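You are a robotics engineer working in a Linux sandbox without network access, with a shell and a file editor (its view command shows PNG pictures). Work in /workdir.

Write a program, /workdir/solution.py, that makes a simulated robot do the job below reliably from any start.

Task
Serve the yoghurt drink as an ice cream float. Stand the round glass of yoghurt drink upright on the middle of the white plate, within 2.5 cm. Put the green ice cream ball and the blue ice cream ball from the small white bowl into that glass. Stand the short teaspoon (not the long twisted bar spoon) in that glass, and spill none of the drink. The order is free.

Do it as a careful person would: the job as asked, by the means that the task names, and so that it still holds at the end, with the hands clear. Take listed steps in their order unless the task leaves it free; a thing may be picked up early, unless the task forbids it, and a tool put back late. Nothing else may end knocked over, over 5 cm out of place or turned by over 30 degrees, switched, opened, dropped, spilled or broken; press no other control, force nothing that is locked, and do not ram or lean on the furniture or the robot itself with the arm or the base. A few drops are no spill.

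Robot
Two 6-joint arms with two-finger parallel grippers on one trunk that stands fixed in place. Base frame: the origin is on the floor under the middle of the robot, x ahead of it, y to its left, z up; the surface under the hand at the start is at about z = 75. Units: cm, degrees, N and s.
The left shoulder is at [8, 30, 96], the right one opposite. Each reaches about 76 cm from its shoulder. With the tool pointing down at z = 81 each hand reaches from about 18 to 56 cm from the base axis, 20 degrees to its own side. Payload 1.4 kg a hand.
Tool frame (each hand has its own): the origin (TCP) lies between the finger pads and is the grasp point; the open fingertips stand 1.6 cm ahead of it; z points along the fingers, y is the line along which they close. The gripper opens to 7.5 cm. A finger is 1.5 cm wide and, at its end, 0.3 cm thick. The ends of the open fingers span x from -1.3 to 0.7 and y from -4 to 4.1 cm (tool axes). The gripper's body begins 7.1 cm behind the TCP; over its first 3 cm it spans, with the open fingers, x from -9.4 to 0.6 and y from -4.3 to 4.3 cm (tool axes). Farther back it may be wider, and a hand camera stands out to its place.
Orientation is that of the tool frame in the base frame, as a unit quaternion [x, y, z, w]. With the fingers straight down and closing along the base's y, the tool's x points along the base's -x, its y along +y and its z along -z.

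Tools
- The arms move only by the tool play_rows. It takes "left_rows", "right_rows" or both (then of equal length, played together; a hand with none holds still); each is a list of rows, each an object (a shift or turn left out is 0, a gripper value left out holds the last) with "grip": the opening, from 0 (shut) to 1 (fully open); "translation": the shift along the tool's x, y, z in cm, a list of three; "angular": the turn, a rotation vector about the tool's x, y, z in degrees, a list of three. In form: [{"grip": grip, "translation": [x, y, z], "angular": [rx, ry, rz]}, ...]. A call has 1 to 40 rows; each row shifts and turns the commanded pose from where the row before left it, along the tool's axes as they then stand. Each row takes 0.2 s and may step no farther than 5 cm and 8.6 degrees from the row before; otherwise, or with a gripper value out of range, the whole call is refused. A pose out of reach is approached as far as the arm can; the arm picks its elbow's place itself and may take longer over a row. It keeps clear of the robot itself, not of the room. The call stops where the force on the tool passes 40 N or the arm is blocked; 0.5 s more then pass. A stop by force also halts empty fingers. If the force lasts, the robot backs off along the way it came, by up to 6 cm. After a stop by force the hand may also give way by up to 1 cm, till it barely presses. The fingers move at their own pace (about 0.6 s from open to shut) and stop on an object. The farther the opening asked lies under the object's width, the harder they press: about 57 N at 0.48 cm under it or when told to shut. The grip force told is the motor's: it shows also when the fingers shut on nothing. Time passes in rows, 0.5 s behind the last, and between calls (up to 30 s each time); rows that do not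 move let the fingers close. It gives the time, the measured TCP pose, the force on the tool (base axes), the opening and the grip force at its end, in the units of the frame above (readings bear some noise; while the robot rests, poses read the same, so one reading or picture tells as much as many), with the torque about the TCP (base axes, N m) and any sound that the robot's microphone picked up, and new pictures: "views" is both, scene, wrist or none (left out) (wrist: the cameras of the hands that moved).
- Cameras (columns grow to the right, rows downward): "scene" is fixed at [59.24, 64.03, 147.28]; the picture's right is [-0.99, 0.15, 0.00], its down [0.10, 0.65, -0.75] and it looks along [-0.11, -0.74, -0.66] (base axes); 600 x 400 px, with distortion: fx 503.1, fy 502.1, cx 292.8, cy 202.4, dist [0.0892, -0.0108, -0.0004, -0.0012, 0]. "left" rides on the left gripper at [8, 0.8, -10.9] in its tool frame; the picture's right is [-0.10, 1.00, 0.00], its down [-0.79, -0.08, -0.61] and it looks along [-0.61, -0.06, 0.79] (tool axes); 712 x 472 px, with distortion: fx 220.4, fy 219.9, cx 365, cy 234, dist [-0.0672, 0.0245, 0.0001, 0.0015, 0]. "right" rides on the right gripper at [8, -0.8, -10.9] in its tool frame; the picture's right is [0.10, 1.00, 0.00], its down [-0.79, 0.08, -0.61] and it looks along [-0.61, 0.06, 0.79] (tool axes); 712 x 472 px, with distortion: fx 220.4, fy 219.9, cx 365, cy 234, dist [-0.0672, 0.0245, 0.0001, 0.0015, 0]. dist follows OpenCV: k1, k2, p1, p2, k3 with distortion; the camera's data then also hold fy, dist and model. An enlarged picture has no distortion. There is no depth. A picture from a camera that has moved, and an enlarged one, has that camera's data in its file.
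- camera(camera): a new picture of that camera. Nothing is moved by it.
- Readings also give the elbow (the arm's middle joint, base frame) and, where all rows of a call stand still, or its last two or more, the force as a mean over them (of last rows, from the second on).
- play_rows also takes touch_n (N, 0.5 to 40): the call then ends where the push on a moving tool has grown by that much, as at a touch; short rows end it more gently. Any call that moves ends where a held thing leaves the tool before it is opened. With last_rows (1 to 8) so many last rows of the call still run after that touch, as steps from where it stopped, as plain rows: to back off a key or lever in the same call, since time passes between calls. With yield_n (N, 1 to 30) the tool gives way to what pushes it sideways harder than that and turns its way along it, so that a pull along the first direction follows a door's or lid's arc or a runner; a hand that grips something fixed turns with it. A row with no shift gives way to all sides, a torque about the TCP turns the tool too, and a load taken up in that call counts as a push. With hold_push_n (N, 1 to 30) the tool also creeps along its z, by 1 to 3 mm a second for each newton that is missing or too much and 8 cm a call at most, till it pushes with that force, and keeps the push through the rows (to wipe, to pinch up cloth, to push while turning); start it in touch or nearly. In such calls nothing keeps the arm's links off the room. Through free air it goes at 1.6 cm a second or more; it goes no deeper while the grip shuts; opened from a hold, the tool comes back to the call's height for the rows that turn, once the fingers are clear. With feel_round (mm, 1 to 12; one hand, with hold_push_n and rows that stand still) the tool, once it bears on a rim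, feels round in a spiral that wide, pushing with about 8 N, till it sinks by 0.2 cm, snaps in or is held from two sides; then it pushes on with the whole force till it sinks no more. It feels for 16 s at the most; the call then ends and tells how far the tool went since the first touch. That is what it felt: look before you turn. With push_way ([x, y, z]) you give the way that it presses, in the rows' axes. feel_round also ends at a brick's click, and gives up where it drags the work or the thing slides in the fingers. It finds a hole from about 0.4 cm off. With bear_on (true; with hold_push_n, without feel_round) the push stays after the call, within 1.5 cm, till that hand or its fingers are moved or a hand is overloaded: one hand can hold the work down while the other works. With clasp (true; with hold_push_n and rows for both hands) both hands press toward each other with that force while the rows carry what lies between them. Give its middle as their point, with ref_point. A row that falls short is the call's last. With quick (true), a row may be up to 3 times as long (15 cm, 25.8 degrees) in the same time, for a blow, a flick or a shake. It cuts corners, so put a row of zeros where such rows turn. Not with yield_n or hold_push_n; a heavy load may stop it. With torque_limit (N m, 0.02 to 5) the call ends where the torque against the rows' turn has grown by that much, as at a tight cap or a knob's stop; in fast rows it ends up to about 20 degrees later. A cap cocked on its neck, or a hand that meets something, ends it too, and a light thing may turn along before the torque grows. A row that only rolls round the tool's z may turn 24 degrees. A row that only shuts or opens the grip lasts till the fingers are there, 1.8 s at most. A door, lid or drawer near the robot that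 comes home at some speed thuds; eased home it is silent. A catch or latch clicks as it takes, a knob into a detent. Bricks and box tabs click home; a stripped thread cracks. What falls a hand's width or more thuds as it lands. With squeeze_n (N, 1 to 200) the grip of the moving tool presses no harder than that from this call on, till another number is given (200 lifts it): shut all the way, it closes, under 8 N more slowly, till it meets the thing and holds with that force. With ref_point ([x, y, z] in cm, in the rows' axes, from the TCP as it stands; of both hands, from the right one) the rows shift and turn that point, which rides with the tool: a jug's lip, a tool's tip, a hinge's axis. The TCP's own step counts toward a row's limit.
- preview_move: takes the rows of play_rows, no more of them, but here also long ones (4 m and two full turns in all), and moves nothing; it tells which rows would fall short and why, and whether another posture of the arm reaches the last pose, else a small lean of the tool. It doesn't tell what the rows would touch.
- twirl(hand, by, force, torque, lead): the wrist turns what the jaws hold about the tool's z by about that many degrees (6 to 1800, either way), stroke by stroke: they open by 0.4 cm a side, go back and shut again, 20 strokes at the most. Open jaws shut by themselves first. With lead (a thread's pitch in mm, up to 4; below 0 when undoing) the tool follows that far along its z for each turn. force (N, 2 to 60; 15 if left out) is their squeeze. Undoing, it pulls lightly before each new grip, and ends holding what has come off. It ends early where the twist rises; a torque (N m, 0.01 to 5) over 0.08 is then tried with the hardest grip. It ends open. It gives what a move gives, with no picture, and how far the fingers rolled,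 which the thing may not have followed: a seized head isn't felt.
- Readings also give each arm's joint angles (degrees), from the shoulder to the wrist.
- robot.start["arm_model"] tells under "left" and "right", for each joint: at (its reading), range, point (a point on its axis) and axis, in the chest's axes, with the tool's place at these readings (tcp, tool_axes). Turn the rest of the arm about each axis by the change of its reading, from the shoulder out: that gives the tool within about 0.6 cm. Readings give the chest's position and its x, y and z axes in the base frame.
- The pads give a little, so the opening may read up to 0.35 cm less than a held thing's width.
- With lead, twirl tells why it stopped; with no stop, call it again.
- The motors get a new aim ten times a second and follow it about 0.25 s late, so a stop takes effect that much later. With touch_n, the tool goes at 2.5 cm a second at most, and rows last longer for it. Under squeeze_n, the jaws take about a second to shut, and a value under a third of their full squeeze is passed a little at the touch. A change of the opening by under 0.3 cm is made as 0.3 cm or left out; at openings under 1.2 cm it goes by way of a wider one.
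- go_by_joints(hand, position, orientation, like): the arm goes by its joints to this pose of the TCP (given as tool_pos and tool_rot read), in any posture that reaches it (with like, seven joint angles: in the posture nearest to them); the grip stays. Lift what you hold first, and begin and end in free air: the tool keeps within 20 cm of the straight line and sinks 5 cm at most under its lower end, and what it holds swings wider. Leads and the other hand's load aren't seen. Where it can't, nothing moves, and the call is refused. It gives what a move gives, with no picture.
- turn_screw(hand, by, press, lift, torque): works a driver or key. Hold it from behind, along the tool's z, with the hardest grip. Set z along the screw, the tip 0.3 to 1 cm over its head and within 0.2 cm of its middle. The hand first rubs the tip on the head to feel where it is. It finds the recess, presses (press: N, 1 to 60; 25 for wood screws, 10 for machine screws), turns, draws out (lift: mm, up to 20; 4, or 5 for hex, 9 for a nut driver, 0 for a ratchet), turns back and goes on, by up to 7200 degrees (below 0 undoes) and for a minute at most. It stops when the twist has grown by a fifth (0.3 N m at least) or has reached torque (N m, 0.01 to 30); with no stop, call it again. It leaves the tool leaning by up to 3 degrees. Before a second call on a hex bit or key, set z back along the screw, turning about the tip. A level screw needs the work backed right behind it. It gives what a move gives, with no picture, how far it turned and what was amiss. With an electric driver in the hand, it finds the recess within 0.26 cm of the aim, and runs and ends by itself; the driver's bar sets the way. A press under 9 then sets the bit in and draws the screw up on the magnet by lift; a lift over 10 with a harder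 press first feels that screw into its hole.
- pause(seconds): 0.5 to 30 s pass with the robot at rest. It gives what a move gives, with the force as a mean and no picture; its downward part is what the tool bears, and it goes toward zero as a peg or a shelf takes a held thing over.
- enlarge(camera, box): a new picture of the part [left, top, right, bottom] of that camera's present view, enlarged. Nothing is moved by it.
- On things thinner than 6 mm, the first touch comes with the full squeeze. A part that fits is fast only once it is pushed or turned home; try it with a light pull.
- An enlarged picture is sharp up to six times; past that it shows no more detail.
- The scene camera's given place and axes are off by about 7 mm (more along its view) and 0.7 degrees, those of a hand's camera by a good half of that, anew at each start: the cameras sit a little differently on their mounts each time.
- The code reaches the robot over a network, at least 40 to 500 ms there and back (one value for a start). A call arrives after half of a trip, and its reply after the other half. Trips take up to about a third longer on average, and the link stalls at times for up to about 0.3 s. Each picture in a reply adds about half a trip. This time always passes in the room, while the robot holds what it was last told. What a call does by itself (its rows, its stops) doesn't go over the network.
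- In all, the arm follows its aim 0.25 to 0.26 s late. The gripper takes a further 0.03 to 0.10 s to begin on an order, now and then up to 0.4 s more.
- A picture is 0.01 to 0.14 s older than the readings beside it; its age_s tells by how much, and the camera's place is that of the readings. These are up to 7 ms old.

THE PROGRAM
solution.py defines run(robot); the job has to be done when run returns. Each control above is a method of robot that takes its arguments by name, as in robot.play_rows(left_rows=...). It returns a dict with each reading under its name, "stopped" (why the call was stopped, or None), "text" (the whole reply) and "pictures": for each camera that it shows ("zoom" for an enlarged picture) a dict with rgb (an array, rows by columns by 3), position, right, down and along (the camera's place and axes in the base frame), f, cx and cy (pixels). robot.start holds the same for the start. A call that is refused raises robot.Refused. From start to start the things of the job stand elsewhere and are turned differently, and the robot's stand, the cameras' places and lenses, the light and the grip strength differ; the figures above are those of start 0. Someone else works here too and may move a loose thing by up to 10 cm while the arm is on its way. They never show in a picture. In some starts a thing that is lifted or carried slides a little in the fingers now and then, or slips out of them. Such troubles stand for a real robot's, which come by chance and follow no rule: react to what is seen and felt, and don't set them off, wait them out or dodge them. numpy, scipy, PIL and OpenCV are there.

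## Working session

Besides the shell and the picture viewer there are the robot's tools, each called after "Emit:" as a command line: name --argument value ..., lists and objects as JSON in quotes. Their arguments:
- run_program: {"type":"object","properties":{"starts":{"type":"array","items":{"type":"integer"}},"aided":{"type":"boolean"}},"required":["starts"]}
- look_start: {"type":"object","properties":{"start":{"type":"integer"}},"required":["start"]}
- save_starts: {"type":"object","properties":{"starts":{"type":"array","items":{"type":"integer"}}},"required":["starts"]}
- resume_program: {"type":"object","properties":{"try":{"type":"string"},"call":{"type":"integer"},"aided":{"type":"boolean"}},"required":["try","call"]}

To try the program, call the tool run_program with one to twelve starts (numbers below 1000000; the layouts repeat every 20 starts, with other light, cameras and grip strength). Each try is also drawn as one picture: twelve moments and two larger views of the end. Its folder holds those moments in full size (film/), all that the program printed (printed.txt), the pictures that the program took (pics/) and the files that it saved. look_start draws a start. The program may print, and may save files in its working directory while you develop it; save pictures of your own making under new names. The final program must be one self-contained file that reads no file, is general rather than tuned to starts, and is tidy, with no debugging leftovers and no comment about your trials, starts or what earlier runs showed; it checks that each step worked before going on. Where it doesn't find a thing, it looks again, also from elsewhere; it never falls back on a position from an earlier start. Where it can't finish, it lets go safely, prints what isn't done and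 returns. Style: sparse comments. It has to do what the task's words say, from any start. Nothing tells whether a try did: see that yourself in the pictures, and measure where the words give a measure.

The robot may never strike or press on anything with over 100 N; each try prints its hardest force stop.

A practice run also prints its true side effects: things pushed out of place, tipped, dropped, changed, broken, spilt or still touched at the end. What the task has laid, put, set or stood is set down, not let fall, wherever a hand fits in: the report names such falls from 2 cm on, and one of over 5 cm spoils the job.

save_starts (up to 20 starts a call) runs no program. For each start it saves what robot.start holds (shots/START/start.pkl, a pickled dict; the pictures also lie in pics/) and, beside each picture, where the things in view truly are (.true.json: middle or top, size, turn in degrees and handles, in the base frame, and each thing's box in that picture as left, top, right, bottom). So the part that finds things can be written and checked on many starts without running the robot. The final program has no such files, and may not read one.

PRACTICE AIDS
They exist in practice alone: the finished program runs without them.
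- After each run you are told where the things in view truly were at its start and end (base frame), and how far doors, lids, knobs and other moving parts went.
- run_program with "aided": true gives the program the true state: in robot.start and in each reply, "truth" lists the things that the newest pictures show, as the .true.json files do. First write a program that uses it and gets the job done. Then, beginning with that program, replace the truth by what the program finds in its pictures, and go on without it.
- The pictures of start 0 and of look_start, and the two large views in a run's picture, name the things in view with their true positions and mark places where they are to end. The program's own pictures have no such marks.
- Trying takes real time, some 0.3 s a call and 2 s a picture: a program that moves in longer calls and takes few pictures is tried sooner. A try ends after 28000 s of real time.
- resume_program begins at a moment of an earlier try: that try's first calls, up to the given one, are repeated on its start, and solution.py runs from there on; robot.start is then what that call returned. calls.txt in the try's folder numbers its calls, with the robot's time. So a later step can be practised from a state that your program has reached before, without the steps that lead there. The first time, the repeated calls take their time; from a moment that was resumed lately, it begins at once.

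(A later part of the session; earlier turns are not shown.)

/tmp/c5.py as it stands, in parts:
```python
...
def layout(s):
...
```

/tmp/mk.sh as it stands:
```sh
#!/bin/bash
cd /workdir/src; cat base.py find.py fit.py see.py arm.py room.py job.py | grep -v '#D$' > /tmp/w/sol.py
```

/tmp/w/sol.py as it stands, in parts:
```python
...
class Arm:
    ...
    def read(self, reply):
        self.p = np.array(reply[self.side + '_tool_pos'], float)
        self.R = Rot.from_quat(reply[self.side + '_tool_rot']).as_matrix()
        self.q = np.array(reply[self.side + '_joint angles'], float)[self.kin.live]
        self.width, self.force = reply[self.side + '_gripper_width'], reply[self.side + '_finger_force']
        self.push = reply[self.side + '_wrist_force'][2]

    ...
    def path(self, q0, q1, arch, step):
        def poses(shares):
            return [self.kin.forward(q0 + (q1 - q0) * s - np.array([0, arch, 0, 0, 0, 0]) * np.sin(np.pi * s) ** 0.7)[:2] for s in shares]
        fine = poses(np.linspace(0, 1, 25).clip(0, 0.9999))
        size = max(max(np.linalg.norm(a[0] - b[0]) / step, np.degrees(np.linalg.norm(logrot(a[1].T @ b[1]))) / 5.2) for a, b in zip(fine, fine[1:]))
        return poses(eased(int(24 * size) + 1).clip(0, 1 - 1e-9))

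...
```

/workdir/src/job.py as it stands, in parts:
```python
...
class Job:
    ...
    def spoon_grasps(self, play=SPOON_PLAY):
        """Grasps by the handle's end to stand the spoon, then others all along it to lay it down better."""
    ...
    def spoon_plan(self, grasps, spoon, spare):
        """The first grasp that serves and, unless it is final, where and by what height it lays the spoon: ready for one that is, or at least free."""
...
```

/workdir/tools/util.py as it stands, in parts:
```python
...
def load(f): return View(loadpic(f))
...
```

View /tmp/a.png

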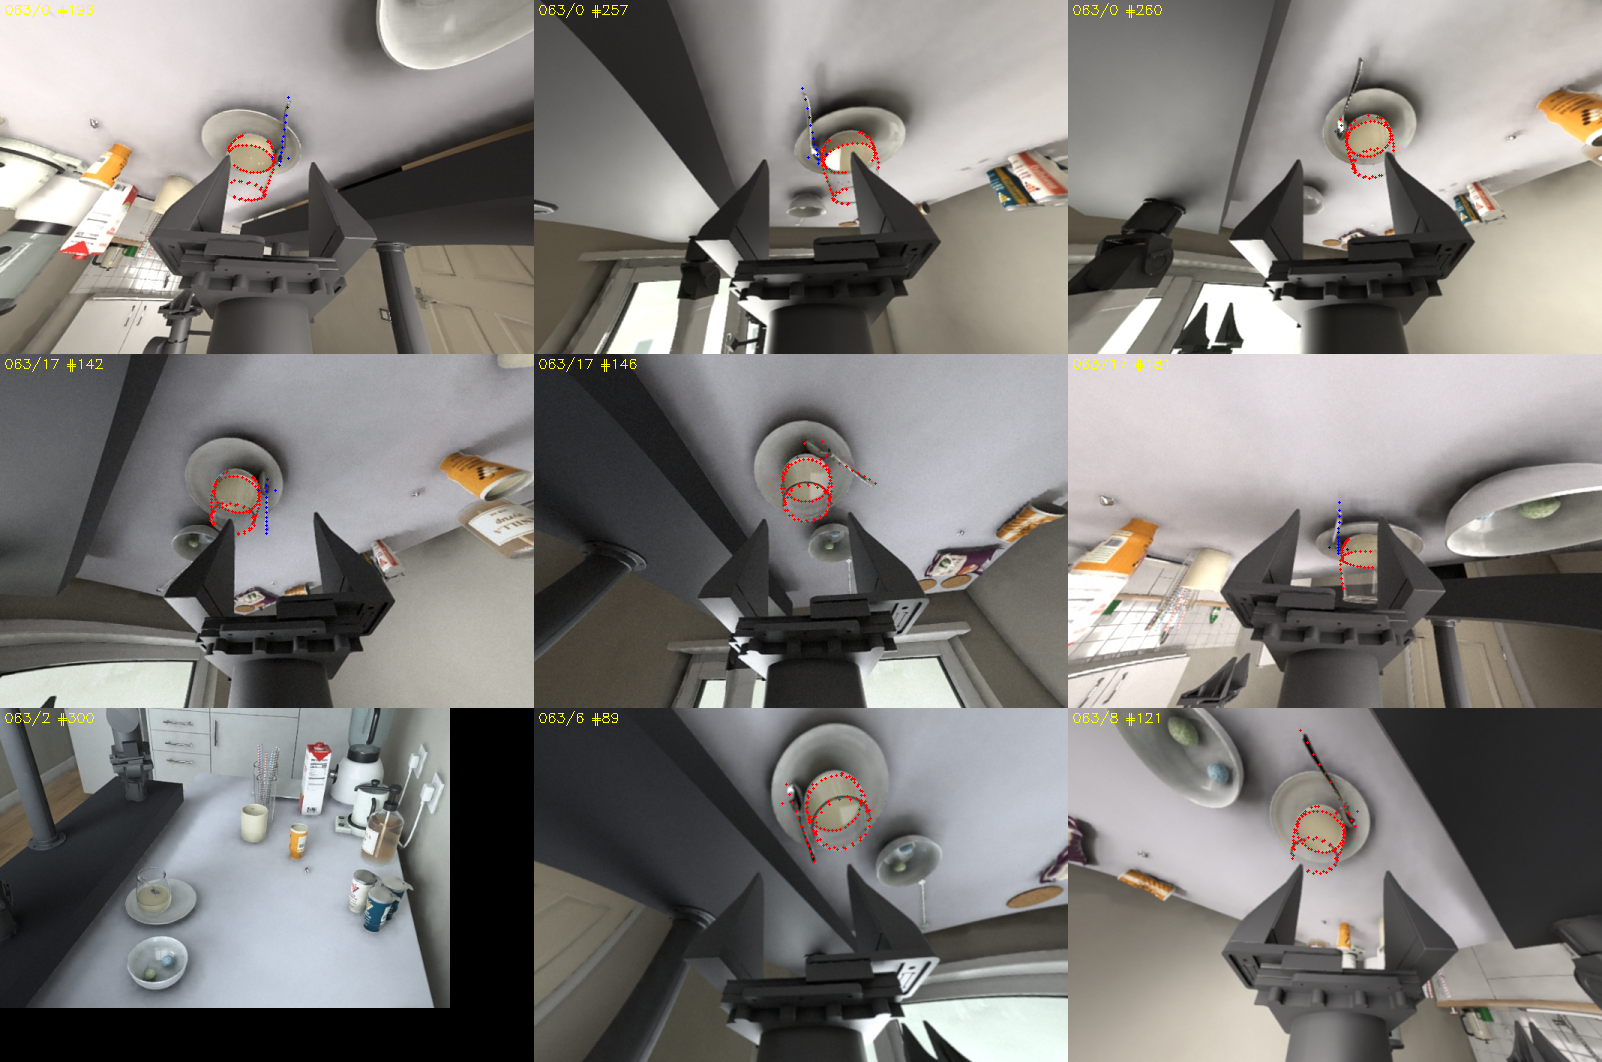

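```bash
cd /workdir; cat > /tmp/c7.py <<'EOF'
import sys; sys.path.insert(0,'/tmp')
from c5 import *
def plan_for(job,spoon):
    for spare,play in ((0.6,2.2),(0.15,2.2),(0.15,1.0),(-0.45,2.2),(-0.45,1.0)):
        plan=job.spoon_plan(job.spoon_grasps(play),spoon,spare)
        if plan: return spare,plan[0].arm.side,plan[0][1:],plan[1] and plan[1][1]
cases=[(0,27.9,5.1,-65),(6,20.3,1.0,73),(8,24.8,-18.9,69),(2,18,-6.1,111),(17,37.7,4.1,141),
(2,18.1,-8.4,54),(2,23,-11.6,152),(6,27.8,8.1,179),(10,30.7,-5.6,153),(12,26.1,12.9,150),(1,47.2,-10,52),(1,39.4,-12.1,-166),(1,44.6,-1.5,145),(7,41.8,1.2,4),(9,54.2,10.2,32),(11,37.4,-6.3,-19),(17,25.1,-1.9,-95),(17,36.1,3,-60),(17,23.7,-.2,163),(17,35.5,-7.4,144),(19,20,-5,-103)]
for s,x,y,h in cases[int(sys.argv[1])::2]:
    job,p=layout(s); spoon=(np.array([x,y,75.]),np.array([np.cos(np.radians(h)),np.sin(np.radians(h)),0]))
    a=plan_for(job,spoon); job.room.at['glass']=p+[22,0,0]
    print(s,x,y,h,'with',a,'| without',plan_for(job,spoon),flush=True)
EOF
/tmp/mk.sh; (OMP_NUM_THREADS=1 python3 /tmp/c7.py 0 > /tmp/o0 & OMP_NUM_THREADS=1 python3 /tmp/c7.py 1 > /tmp/o1; wait); cat /tmp/o0 /tmp/o1
python3 - <<'EOF'
import glob,pickle,re,numpy as np
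pos,neg=[],[]
for d in sorted(glob.glob('/workdir/runs/0[4-6]*')):
    try: F=pickle.load(open(d+'/fits.pkl','rb')); txt=open(d+'/moves.txt').read()
    except Exception: continue
    H={int(a):float(b) for a,b in re.findall(r'\[(\d+) \d+s\] handle ([-\d.]+)',txt)}
    for f in F:
        if f['name']=='near' and f['n'] in H and f['truth']['spoon']:
            (pos if 81<f['truth']['spoon']['centre'][2]<84 else neg).append((H[f['n']],d[-12:],f['n']))
print(len(pos),[p for p in sorted(pos)][:14]); print(len(neg),sorted(neg)[::-1][:10])
EOF
sed -n 95,179p src/see.py
```

```text
0 27.9 5.1 -65 with (0.6, 'left', (2.2, -5.5, -24, -1, -11, False), 4) | without (0.6, 'right', (2.2, 1.5, 0, 1, 0, False), 4)
8 24.8 -18.9 69 with None | without None
17 37.7 4.1 141 with (0.6, 'right', (2.2, -5.5, 24, 1, -11, False), 4) | without (0.6, 'right', (2.2, 1.5, 0, 1, 0, False), 4)
2 23 -11.6 152 with None | without None
10 30.7 -5.6 153 with None | without (0.15, 'left', (2.2, 4.8, 0, 1, -11, False), 4)
1 47.2 -10 52 with None | without (-0.45, 'left', (1.0, 4.8, -24, 1, -18, False), 4)
1 44.6 -1.5 145 with None | without (-0.45, 'right', (1.0, -5.5, 0, -1, 0, False), 4)
9 54.2 10.2 32 with None | without None
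17 25.1 -1.9 -95 with None | without None
17 23.7 -0.2 163 with None | without (0.15, 'right', (2.2, -3.9, 12, 1, -11, False), 11)
19 20 -5 -103 with None | without (0.6, 'right', (2.2, -3.9, 12, 1, -11, False), 4)
6 20.3 1.0 73 with None | without (0.6, 'left', (2.2, -1, -24, 1, 18, False), 4)
2 18 -6.1 111 with None | without None
2 18.1 -8.4 54 with None | without None
6 27.8 8.1 179 with None | without (0.6, 'right', (2.2, -1, 0, 1, 0, False), 4)
12 26.1 12.9 150 with None | without (0.6, 'left', (2.2, -1, 0, 1, 0, False), 4)
1 39.4 -12.1 -166 with None | without (0.6, 'right', (2.2, -1, 0, 1, 0, False), 4)
7 41.8 1.2 4 with None | without None
11 37.4 -6.3 -19 with None | without (0.6, 'right', (2.2, -1, 0, -1, 0, False), 4)
17 36.1 3 -60 with None | without (0.6, 'left', (2.2, -1, 0, -1, 0, False), 4)
17 35.5 -7.4 144 with None | without None
70 [(0.01, '043_start125', 166), (0.01, 's/063_start2', 270), (0.02, '043_start125', 163), (0.05, 's/063_start2', 267), (0.08, 's/063_start2', 273), (0.16, '041_start114', 214), (0.18, '050_start142', 179), (0.18, '052_start150', 204), (0.19, '050_start144', 162), (0.2, '043_start122', 193), (0.2, '052_start153', 191), (0.2, '059_start152', 234), (0.21, '/063_start11', 279), (0.21, '043_start125', 169)]
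84 [(0.06, '043_start120', 273), (0.06, '043_start120', 191), (0.04, '/063_start17', 256), (0.04, '/063_start17', 134), (0.03, '062_start121', 235), (0.03, '062_start115', 185), (0.03, '050_start141', 253), (0.03, '043_start120', 270), (0.03, '043_start120', 188), (0.03, '/063_start17', 293)]
        return look

    def mount_error(self):
        """How the camera sits off its mount, from where the fingers show."""
        steps = [np.linspace(a, b, max(2, int(np.linalg.norm(b - a) / 0.12)), endpoint=False) for a, b in zip(FINGER_EDGE, FINGER_EDGE[1:])]
        edge = np.vstack(steps) + [0, self.width / 2, 0]
        mid, along = (edge[1:] + edge[:-1]) / 2, unit(edge[1:] - edge[:-1])
        pts, tangent = (np.vstack([a, a * [1, -1, 1]]) @ self.tool.T for a in (mid, along))
        side = np.repeat([1, -1], len(mid))[:, None]

        def outline(x):
            look = copy.copy(self).remount(x)
            px = look.project(self.tcp + pts)
            t = unit(look.project(self.tcp + pts + 0.02 * tangent) - px)
            return px, np.c_[-t[:, 1], t[:, 0]] * side, np.tile(DARK, (len(px), 1)), np.ones(len(px), bool)
        shifts = np.array(list(itertools.product((-0.45, 0, 0.45), (-0.3, 0, 0.3), (-0.8, 0, 0.8)))) @ self.R.T @ self.tool
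        spread = np.array([0.4, 0.4, 0.5, 0.01])
        return max((fit_outline(self, outline, np.r_[shift, 0], np.zeros(4), spread, (14, 10, 6, 4, 3), floor=0.028) for shift in shifts),
                   key=lambda fit: fit[1])

    def seeds(self, shape, mean, spread, count):
        """The likeliest of many random poses, by the edges near their outlines."""
        x = mean + spread * np.random.default_rng(0).normal(size=(count, 5))
        rows = shape(self.tilted(mean[3:]).p - mean[:3])
        rows = rows[rows[:, 12] > 0][::3]
        turn = rotvec(np.c_[x[:, 3:], np.zeros(count)])
        pts = self.tcp + (x[:, None, :3] + rows[:, :3] - self.tcp) @ turn
        px, seen = self.project(pts), self.sees(pts, 3)
        t = unit(self.project(pts + 0.02 * rows[:, 3:6]) - px + 1e-9)
        normal = np.stack([t[..., 1], -t[..., 0]], -1)
        normal *= np.sign(((self.project(pts + 0.02 * rows[:, 6:9]) - px) * normal).sum(-1))[..., None]
        gy, gx = np.gradient(self.smoothed(1.0)[..., 0])
        norm = 1 / (blur(gx * gx + gy * gy, 3.0) + 0.006 ** 2)
        lines = blur(np.dstack([(gx * gx - gy * gy) * norm, 2 * gx * gy * norm]), 2.5)
        down, across = (sample(g, px) for g in np.gradient(self.smoothed(3.0), axis=(0, 1)))
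        nx, ny = normal[..., 0], normal[..., 1]
        c, s = np.moveaxis(sample(lines, px), -1, 0)
        step = ((across * nx[..., None] + down * ny[..., None]) * rows[:, 9:12]).sum(-1)
        hit = np.where(rows[:, 9:12].any(axis=1), np.tanh(step / 0.018), c * (nx * nx - ny * ny) + s * 2 * nx * ny)
        score = (hit * seen).sum(1) / (seen.sum(1) + 0.25 * len(rows)) - 0.004 * (((x - mean) / spread) ** 2).sum(1)
        return x[np.argsort(-score)[:5]]

    def measure(self, shape, foot, reach, tilt=(0, 0), height=0.8, lean=4.0):
        """Fits a round thing near foot, and the hand's unread tilt with it. Gives foot, tilt and the fit's score."""
        mean = np.r_[foot, tilt]
        spread = np.array([reach, reach, height, np.radians(lean), np.radians(lean)])

        def outline(x):
            look = self.tilted(x[3:])
            rows = shape(look.p - x[:3])
            pts = rows[:, :3] + x[:3]
            return *trace(look, pts, rows[:, 3:6], rows[:, 6:9]), rows[:, 9:12], look.sees(pts, 4) & (rows[:, 12] > 0)
        fits = [fit_outline(self, outline, x, mean, spread, (12, 8, 5, 3, 2.5)) for x in self.seeds(shape, mean, spread, int(3000 + 700 * reach ** 2))]
        x, score = max(((x, score - 0.01 * max((((x - mean) / spread) ** 2).sum() - 6, 0)) for x, score in fits), key=lambda fit: fit[1])
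        self.debug = outline(x), fits  #D
        return x[:3], x[3:], score

    def afloat(self, colour, foot):
        """How clearly a ball shows on the drink."""
        plan = Plan.around(self, foot, 14, 0.1)
        return float(plan.disc(plan.tint(colour, foot[2] + DRINK_H + 0.4), 0.7)[plan.distance(foot) < 2.9].max())

    def in_hand(self, colour):
        """Whether a ball shows between the fingertips; a highlight may bleach most of it."""
        disc = np.vstack([circle(0, radius, count)[:, :3] for radius, count in ((0.35, 6), (0.65, 12), (0.9, 18))])
        img, px = channels(self.rgb), self.project(self.tcp + self.tool @ BALL_IN_HAND + disc @ self.R.T)
        return np.percentile(tinge(colour, sample(blur(img, 1.5), px[None]) - np.median(img[self.open], axis=0)), 75) > 0.35

    def handle(self, foot):
        """How clearly an unbroken rod, other than the glass's rim, runs from the drink up past the rim."""
        a, b, r, s = np.random.default_rng(0).uniform(size=(4, 12000))
        low, high = (np.c_[radius * np.cos(2 * np.pi * angle), radius * np.sin(2 * np.pi * angle), 0 * angle + z]
                     for angle, radius, z in ((a, 2.3 * np.sqrt(r), DRINK_H), (b, 2.2 + s, RIM_H)))
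        pts = foot + low[:, None] + (high - low)[:, None] * np.linspace(0.3, 1.55, 39)[:, None]
        scale = self.K[0, 0] / np.linalg.norm(foot + 7 * UP - self.p)
        px, img, ridge = self.project(pts), self.smoothed(max(0.7, 0.05 * scale)), 0
        run = px[:, -1] - px[:, 0]
        normal = scale * unit(run)[:, None, ::-1] * [1, -1]
        for aside, width in itertools.product((-0.06, 0, 0.06), (0.16, 0.36)):
            left, middle, right = (sample(img, px + (aside + k * width) * normal) for k in (-1, 0, 1))
            ridge = np.maximum(ridge, np.sqrt(((middle - left) * (middle - right)).sum(-1).clip(0)) / np.maximum(middle[..., 0], 0.5))
        radius = np.linalg.norm((self.on_plane(px, foot[2] + RIM_H) - foot)[..., :2], axis=-1)
        on_rim, sticks_out = np.abs(radius - RIM_R) < 0.4, (radius[:, -1] > RIM_R + 1.2) & (np.linalg.norm(run, axis=1) > 4.5 * scale)
        faintest = np.sort(np.where(on_rim, 1, ridge * self.sees(pts, 6)), axis=1)[:, 3]
        return float((faintest * (on_rim.mean(1) < 0.4) * sticks_out).max())
```

```bash
cd /workdir && ls && ls bak src && diff <(cat bak/v12_src_final/job.py) src/job.py; cmp solution.py bak/v12_final_a.py && echo same
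```

```text
__pycache__
bak
build.sh
pics
runs
see_v2.py.bak
shots
solution.py
src
start0
tools
bak:
v10
v11_src
v12_final_a.py
v12_src
v12_src_final
v3
v4
v5
v6b
v7
v8
v9

src:
arm.py
arm0.py
arm1.py
arm_v2.py.bak
base.py
dev.py
e1.py
e10.py
e11.py
e12.py
e2.py
e3.py
e4.py
e5.py
e6.py
e7.py
e8.py
e9.py
find.py
fit.py
job.py
job_v1.py.bak
job_v2.py.bak
room.py
room_v2.py.bak
see.py
t_drop.py
8c8
< SPOON_GRIP, SPOON_OPENING, TIP_CORNER = 3.9, 3.2, np.array([-0.6, 0, 1.6])
---
> SPOON_GRIP, SPOON_PLAY, TIP_CORNER = 3.9, 2.2, np.array([-0.6, 0, 1.6])
53a54
>     play: float
62c63,67
<         return SPOON_OPENING + 1.6 * (self.along > 3)
---
>         return self.play + (2.6 if self.along > 3 else 1.0)
> 
>     @property
>     def tips(self):
>         return TIP_CORNER + np.outer([0.5, -0.5], [0, self.opening, 0])
595c600
<             rank = score - 0.06 * sum(apart(spoon[0], place) < 3 for place in self.picks)
---
>             rank = score - 0.06 * min(2, sum(apart(spoon[0], place) < 3 for place in self.picks))
611c616
<     def spoon_grasps(self):
---
>     def spoon_grasps(self, play=SPOON_PLAY):
614c619
<         grasps = [SpoonGrasp(arm, -SPOON_GRIP, slant, final=True) for slant in (25, 20, 15, 10) for arm in arms]
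---
>         grasps = [SpoonGrasp(arm, play, -SPOON_GRIP, slant, final=True) for slant in (25, 20, 15, 10) for arm in arms]
616c621
<         grasps += [SpoonGrasp(arm, along, slant, sense, bank) for along, bank in holds
---
>         grasps += [SpoonGrasp(arm, play, along, slant, sense, bank) for along, bank in holds
623c628
<         ground = max(self.room.ground(p + R @ (TIP_CORNER + [0, side * grasp.opening / 2, 0])) for side in (1, -1))
---
>         ground = max(self.room.ground(p + R @ tip) for tip in grasp.tips)
625a631,636
>     def astride_rim(self, grasp, spoon, spare):
>         """Whether the fingers might close on the plate's rim."""
>         p, R = grasp.pose(*spoon)
>         inner, outer = sorted(apart(p + R @ tip, self.room.at.get('plate', 0)) - PLATE_R for tip in grasp.tips)
>         return inner < 0.6 + spare / 2 and outer > max(inner + 0.8, -0.3 - spare / 2)
> 
642c653
<                 gap = self.room.clearance(p + hand_points(SPOON_OPENING) @ R.T, ('glass', 'clutter'))
---
>                 gap = self.room.clearance(p + hand_points(grasp.opening) @ R.T, ('glass', 'clutter'))
657c668
<     def way_is_free(self, grasp, spoon, place, spare):
---
>     def way_is_free(self, grasp, spoon, place, lift, spare):
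661c672
<         least = min(1.5, self.room.clearance(spoon_points(*spoon) + 4 * UP) - 0.2)
---
>         least = min(1.5, self.room.clearance(spoon_points(*spoon) + lift * UP) - 0.2)
664c675
<             pose = start + share * (end - start) - grasp.along * way + 4 * UP, way
---
>             pose = start + share * (end - start) - grasp.along * way + lift * UP, way
670c681
<         """The first grasp that serves and, unless it is final, where it lays the spoon: ready for one that is, or at least free."""
---
>         """The first grasp that serves and, unless it is final, where and by what height it lays the spoon: ready for one that is, or at least free."""
672c683
<         fits = functools.cache(lambda grasp: self.hand_fits(grasp, spoon, spare))
---
>         fits = functools.cache(lambda grasp: not self.astride_rim(grasp, spoon, spare) and self.hand_fits(grasp, spoon, spare))
681c692
<         for anywhere, grasp in itertools.product((False, True), grasps):
---
>         for lift, anywhere, grasp in itertools.product((4, 11), (False, True), grasps):
685,686c696,697
<                 if (anywhere or ready(k)) and self.hand_fits(grasp, place, spare + 0.5, 5) and self.way_is_free(grasp, spoon, place, spare):
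<                     return grasp, place
---
>                 if (anywhere or ready(k)) and self.hand_fits(grasp, place, spare + 0.5, lift + 1) and self.way_is_free(grasp, spoon, place, lift, spare):
>                     return grasp, (place, lift)
706,708c717,718
<             grasps = sorted(self.spoon_grasps(), key=setbacks)
<             for spare in (0.6, 0.15, -0.45):
<                 plan = self.spoon_plan(grasps, spoon, spare)
---
>             for spare, play in ((0.6, SPOON_PLAY), *itertools.product((0.15, -0.45), (SPOON_PLAY, 1.0))):
>                 plan = self.spoon_plan(sorted(self.spoon_grasps(play), key=setbacks), spoon, spare)
750c760
<     def lay_spoon(self, held, place):
---
>     def lay_spoon(self, held, place, lift):
752c762
<         self.lift_spoon(held, arm.took[0][2] - TABLE + 4.5)
---
>         self.lift_spoon(held, arm.took[0][2] - TABLE + lift + 0.5)
754,755c764,765
<         arm.shift(p + 4 * UP - arm.p, R, turn=5.0)
<         arm.shift(-2 * UP, step=1.0)
---
>         arm.shift(p + lift * UP - arm.p, R, turn=5.0)
>         arm.shift((2 - lift) * UP, step=1.0)
796,797c806,807
<             grasp, place, spoon = self.hover_over_spoon(self.find_spoon())
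<             log('place', place)  #D
---
>             grasp, laying, spoon = self.hover_over_spoon(self.find_spoon())
>             log('place', laying)  #D
800c810
<             if place is None:
---
>             if laying is None:
802c812
<             self.deliver(held.arm, lambda: self.lay_spoon(held, place))
---
>             self.deliver(held.arm, lambda: self.lay_spoon(held, *laying))
same
```

```bash
cd /workdir && cat -n src/job.py | sed -n 1,420p
```

```text
     1	
     2	
     3	SHAPES = {'plate': plate_outline, 'bowl': bowl_outline, 'glass': glass_outline}
     4	LIKELY = {'plate': 0.48, 'bowl': 0.42, 'glass': 0.5, 'spoon': 0.42}
     5	SURE = {'plate': 0.64, 'bowl': 0.52, 'glass': 0.58, 'spoon': 0.55}
     6	CLEAR = {'plate': 0.62, 'bowl': 0.6, 'glass': 0.88, 'spoon': 0.6, 'green': np.inf, 'blue': np.inf}
     7	GLASS_GRIP_H, TOP_REACH, SIDE_REACH = 7.45, 62, 80
     8	SPOON_GRIP, SPOON_PLAY, TIP_CORNER = 3.9, 2.2, np.array([-0.6, 0, 1.6])
     9	SPOON_DROOP, WRIST, TRIES = 4, np.array([-4.5, 0, -17]), 7
    10	GLASS_SQUEEZE, SPOON_SQUEEZE = 35, 25
    11	
    12	
    13	def turn_by(degrees):
    14	    return rotvec(np.radians(degrees) * UP)
    15	
    16	
    17	def apart(a, b):
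    18	    return np.linalg.norm(flat(a - b))
    19	
    20	
    21	class HeldGlass:
    22	    """The glass's foot and axis in the tool frame, and the hand's unread tilt."""
    23	
    24	    def __init__(self, arm, look, foot):
    25	        self.arm, self.origin, self.axis = arm, foot, look.tool.T @ UP
    26	        self.note(look, foot)
    27	
    28	    @property
    29	    def tilt(self):
    30	        return (self.arm.R @ logrot(self.unread.T))[:2]
    31	
    32	    def note(self, look, foot):
    33	        self.foot = look.tool.T @ (foot + DRINK_H * UP - look.tcp) - DRINK_H * self.axis
    34	        self.unread = look.tool.T @ self.arm.R
    35	
    36	    def follow(self, look):
    37	        """Measures where the glass hangs; the level of the drink shows the true vertical."""
    38	        foot, tilt, score = look.measure(glass_outline, look.tcp + look.tilted(self.tilt).tool @ self.foot, 0.8, self.tilt)
    39	        log_fit(look, 'glass', foot, tilt, score)  #D
    40	        if score > LIKELY['glass']:
    41	            self.note(look.tilted(tilt), foot)
    42	            log('held', self.foot, self.axis)  #D
    43	
    44	    def upright(self, yaw):
    45	        """For a heading of the hand: its orientation as read, and the way from it to the foot."""
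    46	        R = rotvec(np.cross(self.arm.R @ self.axis, UP)) @ self.arm.R
    47	        R = turn_by(yaw - heading((R @ self.unread)[:, 2])) @ R
    48	        return R @ self.unread, R @ self.foot
    49	
    50	
    51	class SpoonGrasp(NamedTuple):
    52	    """along counts from the spoon's middle toward its bowl; with sense 1 the bowl is on the camera's side."""
    53	    arm: Arm
    54	    play: float
    55	    along: float
    56	    slant: float
    57	    sense: int = 1
    58	    bank: float = 0
    59	    final: bool = False
    60	
    61	    @property
    62	    def opening(self):
    63	        return self.play + (2.6 if self.along > 3 else 1.0)
    64	
    65	    @property
    66	    def tips(self):
    67	        return TIP_CORNER + np.outer([0.5, -0.5], [0, self.opening, 0])
    68	
    69	    def pose(self, centre, way):
    70	        c, s = np.cos(np.radians(self.slant)), np.sin(np.radians(self.slant))
    71	        x, z = c * self.sense * way + s * UP, s * self.sense * way - c * UP
    72	        R = rotvec(np.radians(self.bank) * way) @ np.c_[x, np.cross(z, x), z]
    73	        return centre + self.along * way - R @ TIP_CORNER, R
    74	
    75	    def sights(self):
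    76	        """The heights above the grasp from which the camera shows the whole spoon."""
    77	        spoon = np.zeros(3), np.array([1.0, 0, 0])
    78	        p, R = self.pose(*spoon)
    79	        return [rise for rise in (3.5, 5, 6.5, 8) if self.arm.lens.sees((spoon_points(*spoon) - p - rise * UP) @ R, 45).all()]
    80	
    81	
    82	class HeldSpoon:
    83	    """The gripped point and the spoon's tip, in the tool frame."""
    84	
    85	    def __init__(self, grasp):
    86	        slant = np.radians(grasp.slant + SPOON_DROOP)
    87	        self.grasp, self.arm, self.grip = grasp, grasp.arm, TIP_CORNER + [0.2, 0, -0.45]
    88	        self.tip = self.grip + (SPOON_L / 2 - grasp.along) * np.array([grasp.sense * np.cos(slant), 0, np.sin(slant)])
    89	        self.doubts = itertools.cycle((9, -18, 9))
    90	
    91	    @property
    92	    def axis(self):
    93	        return unit(self.tip - self.grip)
    94	
    95	    def ends(self):
    96	        return np.array([self.tip - SPOON_L * self.axis, self.tip])
    97	
    98	    def drooped(self, degrees):
    99	        return self.grip + rotvec([0, -np.radians(degrees), 0]) @ (self.tip - self.grip)
   100	
   101	    def fit(self, look, droop):
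   102	        """The score and the tip of the spoon's bowl, sought from a guess at how far it has drooped."""
   103	        tip = self.drooped(droop)
   104	        for reach in (0.8, 0.4):
   105	            way = look.tool @ unit(tip - self.grip)
   106	            scoop, _, score = look.measure(scoop_outline(way, look.tool[:, 1]), look.tcp + look.tool @ tip - 2 * way, reach, height=reach, lean=0.01)
   107	            scoop = look.tool.T @ (scoop - look.tcp)
   108	            tip = scoop + 2 * unit(scoop - self.grip)
   109	        return score - 0.02 * np.linalg.norm(tip - self.tip), tip
   110	
   111	    def look(self):
   112	        """Measures the spoon in a new picture, unless it is held edge on. Gives the picture with the spoon left out."""
   113	        look = self.arm.look()
   114	        if self.arm.width > 0.45:
   115	            score, tip = max((self.fit(look, droop) for droop in (-9, 0, 9, 18)), key=lambda fit: fit[0])
   116	            log('scoop', round(score, 2), tip, 'was', self.tip)  #D
   117	            if score > 0.6:
   118	                self.tip = tip
   119	        tip, way = look.tcp + look.tool @ self.tip, look.tool @ self.axis
   120	        rim = scoop_outline(1.15 * way, 1.25 * look.tool[:, 1])(None)[:, :3]
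   121	        return look.hiding(tip - 2.1 * way + rim).hiding(tip - np.outer([4, 4, 12, 12], way) + np.outer([.5, -.5, .6, -.6], look.tool[:, 1]))
   122	
   123	
   124	class Job:
   125	    def __init__(self, robot):
   126	        self.robot, self.room = robot, Room()
   127	        self.arms = [Arm(robot, 'right'), Arm(robot, 'left')]
   128	        self.scene_error = np.zeros(3)
   129	        self.last_seen, self.bumps, self.picks, self.tried = {}, [], [], {name: [] for name in (*BALLS, 'spoon')}
   130	        self.brought, self.done, self.changed = set(), set(), False
   131	        self.sides = itertools.cycle([(37, 35), (27, -35), (7, 50), (45, -10)])
   132	
   133	    def take(self, arm):
   134	        for other in self.arms:
   135	            if other is not arm:
   136	                other.park()
   137	        return arm
   138	
   139	    def travel(self, arm, p, R, load=None, grip=None, step=3.0):
   140	        q = arm.solve(p, R)
   141	        if q is None:
   142	            raise Trouble('a place is out of reach')
   143	        body, options = hand_points(arm.width), {} if grip is None else {'grip': grip, 'squeeze_n': 200}
   144	        self.take(arm).swing(q, body if load is None else np.vstack([body, load]), step, **options)
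   145	
   146	    @contextlib.contextmanager
   147	    def minding(self, place):
   148	        """Notes the place if the arm meets something about there."""
   149	        try:
   150	            yield
   151	        except Halted:
   152	            self.bumps.append(place)
   153	            raise
   154	
   155	    def bring(self, arm):
   156	        """Only from here on may the hand's load end up in its place."""
   157	        self.brought.add(arm.held)
   158	        self.changed = True
   159	
   160	    def deliver(self, arm, action, put_back=None):
   161	        """Tries action for as long as the hand has its load; failing that, puts the load back."""
   162	        name = arm.held
   163	        for attempt in [action] * 3 + [put_back or (lambda: self.put_back(arm))] * 2:
   164	            try:
   165	                return attempt()
   166	            except Trouble as trouble:
   167	                print(f'{TITLES[name]} is not there yet: {trouble}')
   168	                log('trouble', trouble)  #D
   169	                if not (arm.held and arm.holds(name)):
   170	                    arm.held, self.last_seen[name] = None, flat(arm.p) + TABLE * UP
   171	                    return None
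   172	        with contextlib.suppress(Trouble):
   173	            arm.lower(arm.p, TABLE, step=0.8)
   174	        arm.release(1.5)
   175	
   176	    def put_back(self, arm):
   177	        p, R = arm.took
   178	        arm.rise(22 if arm.held == 'spoon' else 13)
   179	        self.travel(arm, p + 9 * UP, R)
   180	        arm.reach(p + 1.5 * UP, step=0.8, within=0.3)
   181	        arm.lower(p, p[2] - 0.5)
   182	        arm.relax()
   183	        arm.release(1.2)
   184	
   185	    # Finding things
   186	
   187	    def scene(self):
   188	        return View(self.robot.camera(camera='scene')['pictures']['scene'])
   189	
   190	    def overviews(self):
   191	        """The counter from the fixed camera and from the hands, with the arms turned several ways."""
   192	        for arm in self.arms:
   193	            arm.park()
   194	        yield self.scene()
   195	        eye = View(self.robot.start['pictures']['scene']).p
   196	        for arm in sorted(self.arms, key=lambda a: apart(a.base, eye)):
   197	            for turn in (0, 35, 65):
   198	                self.take(arm).fold(turn)
   199	                yield self.scene()
   200	                yield arm.look()
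   201	
   202	    def guesses(self, name):
   203	        """Places that may hold a thing, each with whether it clearly does. The doubtful ones come last."""
   204	        doubtful = []
   205	        for view in self.overviews():
   206	            by_hand = isinstance(view, Look)
   207	            plan = Plan(view, cell=0.3 if by_hand and name in SHAPES else 0.2)
   208	            within = np.minimum(*(plan.distance(arm.base) for arm in self.arms)) < (SIDE_REACH if name == 'glass' else TOP_REACH)
   209	            if name == 'spoon':
   210	                peaks = [(score, centre[:2]) for score, centre, _ in plan.spoons(within)][:2]
   211	            else:
   212	                peaks = plan.peaks(within * (1.5 * plan.ball(name, TABLE + BALL_R + 0.4) if name in BALLS else getattr(plan, name)()), 2, 6.0)
   213	            for value, xy in peaks:
   214	                log('guess', name, by_hand, round(value, 2), xy, rel(name, xy))  #D
   215	                value, place = (0.8 * value, np.r_[xy, TABLE]) if by_hand else (value, np.r_[xy, TABLE] - self.scene_error)
   216	                if value > CLEAR[name]:
   217	                    yield place, True
   218	                elif value > 0.4:
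   219	                    doubtful.append((value, place))
   220	        places = [place for _, place in sorted(doubtful, key=lambda guess: -guess[0])]
   221	        yield from [(place, False) for i, place in enumerate(places) if all(apart(place, better) > 6 for better in places[:i])][:5]
   222	
   223	    def vantage(self, target, distance, height, steepest, aside, arms):
   224	        """An arm and a pose from which its camera shows target, if need be from beyond the platform's edge."""
   225	        arms = [arm for arm in self.arms if arm.held] or arms or self.arms
   226	        arms = sorted(arms, key=lambda a: np.linalg.norm(target - a.base) + (12 if a.parked else 0))
   227	        for past, pitch, arm in itertools.product((min(PLATFORM[1, 0] + 6, target[0] + 1), -np.inf), range(steepest, 60, 10), arms):
   228	            for turn in (aside, 0, 25, -25, 50, -50, 75, -75):
   229	                R = tool_frame(heading(target - arm.base) + turn, pitch)
   230	                p = target - distance * R[:, 2]
   231	                p[2] = max(p[2], TABLE + max(height, 22 if arm.held == 'spoon' else 18.5 if 'spoon' in self.brought else 0))
   232	                sight = p + R @ arm.mount['p'] - target
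   233	                if (target[0] + sight[0] * (PLATFORM[1, 2] - target[2]) / sight[2] > past
   234	                        and self.room.clearance(p + hand_points(OPEN) @ R.T, ('clutter',)) > 2.5 and arm.solve(p, R) is not None):
   235	                    return arm, p, R
   236	        return None
   237	
   238	    def looks(self, places, name=None, distance=17, steepest=12, aside=0, arms=None):
   239	        """Each of the places, then of the guesses at name, with an arm and its picture.
   240	
   241	        The hand stays higher over a doubtful place, and over one where it has met something.
   242	        """
   243	        for place, clear in itertools.chain(((place, True) for place in places), self.guesses(name) if name else ()):
   244	            extra = 12 * ((not clear) + sum(apart(place, bump) < 6 for bump in self.bumps))
   245	            found = self.vantage(place, distance + extra, 14 + extra, steepest, aside, arms)
   246	            if found:
   247	                arm, p, R = found
   248	                with self.minding(place):
   249	                    self.travel(arm, p, R, grip=None if arm.held else OPEN)
   250	                yield place, arm, arm.look()
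   251	
   252	    def measure(self, look, name, reaches, near=None, **options):
   253	        """Updates where a round thing is. Gives the look with its tilt mended, or None."""
   254	        fits = []
   255	        for reach in reaches:
   256	            foot, tilt, score = look.measure(SHAPES[name], self.room.at[name] if near is None else near, reach, **options)
   257	            log_fit(look, name, foot, tilt, score)  #D
   258	            if score > LIKELY[name] and -2.5 < foot[2] - TABLE < 3.5:
   259	                fits.append((score, foot, tilt))
   260	                if score > SURE[name]:
   261	                    break
   262	        if not fits:
   263	            return None
   264	        _, self.room.at[name], tilt = max(fits, key=lambda fit: fit[0])
   265	        return look.tilted(tilt)
   266	
   267	    def find(self, name, steepest=12, aside=0):
   268	        """Brings a hand's camera over a round thing and measures it."""
   269	        known = [self.room.at[name]] if name in self.room.at else []
   270	        for place, arm, look in self.looks(known, name, 15 if name == 'bowl' else 17, steepest, aside):
   271	            look = self.measure(look, name, (2.0, 5.0), near=flat(place) + (TABLE + 0.5) * UP)
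   272	            if look:
   273	                return arm, look
   274	        self.room.at.pop(name, None)
   275	        raise Missing(f'{TITLES[name]} was not found')
   276	
   277	    def where(self, name):
   278	        if name not in self.room.at:
   279	            self.find(name)
   280	        return self.room.at[name]
   281	
   282	    def survey(self):
   283	        for arm in self.arms:
   284	            arm.park()
   285	        for plan, name in itertools.product((Plan(View(self.robot.start['pictures']['scene'])), Plan(self.scene())), SHAPES):
   286	            value, xy = plan.peaks(getattr(plan, name)(), 1)[0]
   287	            log('survey', name, round(value, 2), xy, rel(name, xy))  #D
   288	            if value > CLEAR[name]:
   289	                self.room.at[name] = np.r_[xy, TABLE]
   290	        seen = self.room.at.get('plate')
   291	        self.find('plate')
   292	        if seen is not None and apart(seen, self.room.at['plate']) < 5:
   293	            self.scene_error = flat(seen - self.room.at['plate'])
   294	            for name in set(self.room.at) - {'plate'}:
   295	                self.room.at[name] = self.room.at[name] - self.scene_error
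   296	
   297	    # The glass
   298	
   299	    def glass_grasp(self, foot):
   300	        """The arm and the steepest side grasp that reach the glass with some way to spare, since a stretched arm sways."""
   301	        for pitch, spare in zip(range(45, 73, 3), (3, 3, 3, 3, 3, 3, 2, 1.5, 0.7, -0.5)):
   302	            for arm in sorted(self.arms, key=lambda a: np.linalg.norm(foot - a.base)):
   303	                for turn in (0, 15, -15, 30, -30, 45, -45):
   304	                    R = tool_frame(heading(foot - arm.base) + turn, pitch)
   305	                    p, ahead = foot + (GLASS_GRIP_H + 0.65 / np.sin(np.radians(pitch))) * UP, unit(flat(R[:, 2]))
   306	                    way = np.array([p - back * R[:, 2] + hand_points(OPEN) @ R.T for back in (0, 4, 8)])
   307	                    if self.room.clearance(way, ('glass', 'plate')).min() > 1.5 and all(
   308	                            arm.solve(p + d, R) is not None for d in (spare * ahead, (spare - 1) * ahead + 6 * UP, 2 * UP - 12 * R[:, 2])):
   309	                        return arm, R, p - foot
   310	        raise Trouble('the glass is out of reach')
   311	
   312	    def grasp_glass(self):
   313	        foot = self.where('glass')
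   314	        arm, R, grip = self.glass_grasp(foot)
   315	        self.travel(arm, foot + grip - 12 * R[:, 2] + 2 * UP, R, grip=OPEN)
   316	        for back, step, reach, leeway in ((6.5, 1.5, 2.0, 5.0), (3.0, 1.0, 1.0, 2.0), (0.0, 0.5, 0.7, 1.5), (0.0, 0.2, 0.5, 1.5)):
   317	            if not self.measure(arm.look(), 'glass', (reach, 5.0)):
   318	                arm.rise(15)
   319	                self.find('glass')
   320	                raise Trouble('the glass was not where it had been seen')
   321	            if apart(self.room.at['glass'], foot) > leeway:
   322	                raise Trouble('the glass has moved')
   323	            foot = self.room.at['glass']
   324	            if np.linalg.norm(foot + grip - back * R[:, 2] - arm.p) > 0.4:
   325	                arm.reach(foot + grip - back * R[:, 2], step, within=0.5)
   326	        try:
   327	            arm.seize('glass', GLASS_SQUEEZE)
   328	            self.bring(arm)
   329	            look = self.measure(arm.look(), 'glass', (0.5, 1.5))
   330	            if not look:
   331	                raise Trouble('the glass does not show in the hand')
   332	        except Trouble:
   333	            self.release_glass(arm)
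   334	            raise
   335	        return HeldGlass(arm, look, self.room.at.pop('glass'))
   336	
   337	    def release_glass(self, arm):
   338	        arm.release(OPEN)
   339	        arm.shift(2.5 * UP - 1.0 * unit(flat(arm.R[:, 2])), step=0.6)
   340	        arm.shift(5 * UP - 3.0 * unit(flat(arm.R[:, 2])))
   341	
   342	    def glass_route(self, glass, spot):
   343	        """The heading and the height with which the held glass gets to spot most freely."""
   344	        arm, choices = glass.arm, []
   345	        now = heading(arm.R[:, 2])
   346	        level, hang = glass.upright(now)
   347	        body = np.vstack([hand_points(arm.width) @ level.T, hang + glass_points()])
   348	        for turn in heading(spot - arm.base) - now + np.array([0, -10, 10, -20, 20, -30, 30, -45, 45, -60, 60]):
   349	            end = spot - turn_by(turn) @ hang
   350	            if all(arm.solve(end + rise * UP, turn_by(turn) @ level) is not None for rise in (0, 3)):
   351	                gap = self.room.clearance(end + body @ turn_by(turn).T, ('plate',))
   352	                choices.append((min(gap, 3.5) - 0.02 * len(choices), turn, end))
   353	        if not choices:
   354	            raise Trouble('its place is out of reach')
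   355	        gap, turn, end = max(choices, key=lambda choice: choice[0])
   356	        lowest = max(spot[2], glass.origin[2] + PLATE_FLOOR * (apart(arm.p, end) > 12)) - hang[2] + 2.6
   357	        for height in lowest + np.arange(0, 10, 0.8):
   358	            way = [flat(arm.p + s * (end - arm.p)) + height * UP + body @ turn_by(s * turn).T for s in np.linspace(0, 1, 25)]
   359	            if self.room.clearance(np.array(way), ('plate',)).min() > min(1.5, gap):
   360	                break
   361	        return now + turn, height
   362	
   363	    def step_glass(self, glass, by, yaw, step):
   364	        """Moves the laden hand by what the readings call for, since its sag changes on the way."""
   365	        arm = glass.arm
   366	        arm.shift(by, glass.upright(yaw)[0] @ arm.R.T @ arm.aim_R, step=step, turn=2.0)
   367	
   368	    def carry_glass(self, glass, to_plate):
   369	        arm = glass.arm
   370	        for _ in range(16):
   371	            look = arm.look()
   372	            glass.follow(look)
   373	            spot = self.room.at['plate'] + PLATE_FLOOR * UP if to_plate else glass.origin
   374	            foot = arm.p + arm.R @ glass.unread.T @ glass.foot
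   375	            if to_plate and apart(foot, spot) < 3.5:
   376	                look = look.hiding(arm.p + arm.R @ glass.foot + glass_points() @ rotvec(np.cross(UP, arm.R @ glass.axis)).T)
   377	                if not self.measure(look, 'plate', (1.5, 5.0), tilt=glass.tilt, lean=2.0):
   378	                    self.place_from_scene('plate')
   379	                    continue
   380	                spot = self.room.at['plate'] + PLATE_FLOOR * UP
   381	            yaw, height = self.glass_route(glass, spot)
   382	            goal = spot - glass.upright(yaw)[1]
   383	            if apart(goal, arm.p) < 1.3 and abs(yaw - heading(arm.R[:, 2])) < 12:
   384	                return self.set_glass_down(glass, spot)
   385	            now, here = heading(arm.R[:, 2]), arm.p - 0.5 * unit(flat(arm.R[:, 2]))
   386	            for _ in range(7):
   387	                if arm.p[2] < height - 0.5:
   388	                    self.step_glass(glass, (flat(here) + height * UP - arm.p).clip(-1, [1, 1, 2.5]), now, 0.5)
   389	            share = 1 / np.ceil(apart(goal, arm.p) / 10)
   390	            self.step_glass(glass, share * flat(goal - arm.p) + (height - arm.p[2]) * UP, now + share * (yaw - now), 1.2)
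   391	        raise Trouble('it did not come to its place')
   392	
   393	    def place_from_scene(self, name):
   394	        plan = Plan(self.scene())
   395	        value, xy = plan.peaks(getattr(plan, name)(), 1)[0]
   396	        spot = np.r_[xy, self.room.at[name][2]] - self.scene_error
   397	        if value < CLEAR[name] or apart(spot, self.room.at[name]) < 2:
   398	            raise Trouble(f'{TITLES[name]} does not show')
   399	        self.room.at[name] = spot
   400	
   401	    def set_glass_down(self, glass, spot):
   402	        """Aims short by the arm's sideways sag, which springs back as the glass is set down."""
   403	        arm, yaw = glass.arm, heading(glass.arm.R[:, 2])
   404	        goal = spot - glass.upright(yaw)[1] + 0.8 * flat(arm.p - arm.aim).clip(-1, 1)
   405	        self.step_glass(glass, flat(goal - arm.p), yaw, 0.5)
   406	        touched = arm.lower(goal, goal[2] - 1.5)
   407	        log('set down', touched, arm.p - goal)  #D
   408	        if not touched or arm.p[2] > goal[2] + 1.5:
   409	            raise Trouble('it did not come to stand')
   410	        self.room.at['glass'] = spot
   411	        self.release_glass(arm)
   412	
   413	    def place_glass(self):
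   414	        self.where('plate')
   415	        glass = self.grasp_glass()
   416	        self.deliver(glass.arm, lambda: self.carry_glass(glass, True), lambda: self.carry_glass(glass, False))
   417	        if 'glass' not in self.room.at:
   418	            self.room.at['glass'] = self.last_seen.get('glass', glass.origin)
   419	            glass.arm.release(OPEN)
   420	
```

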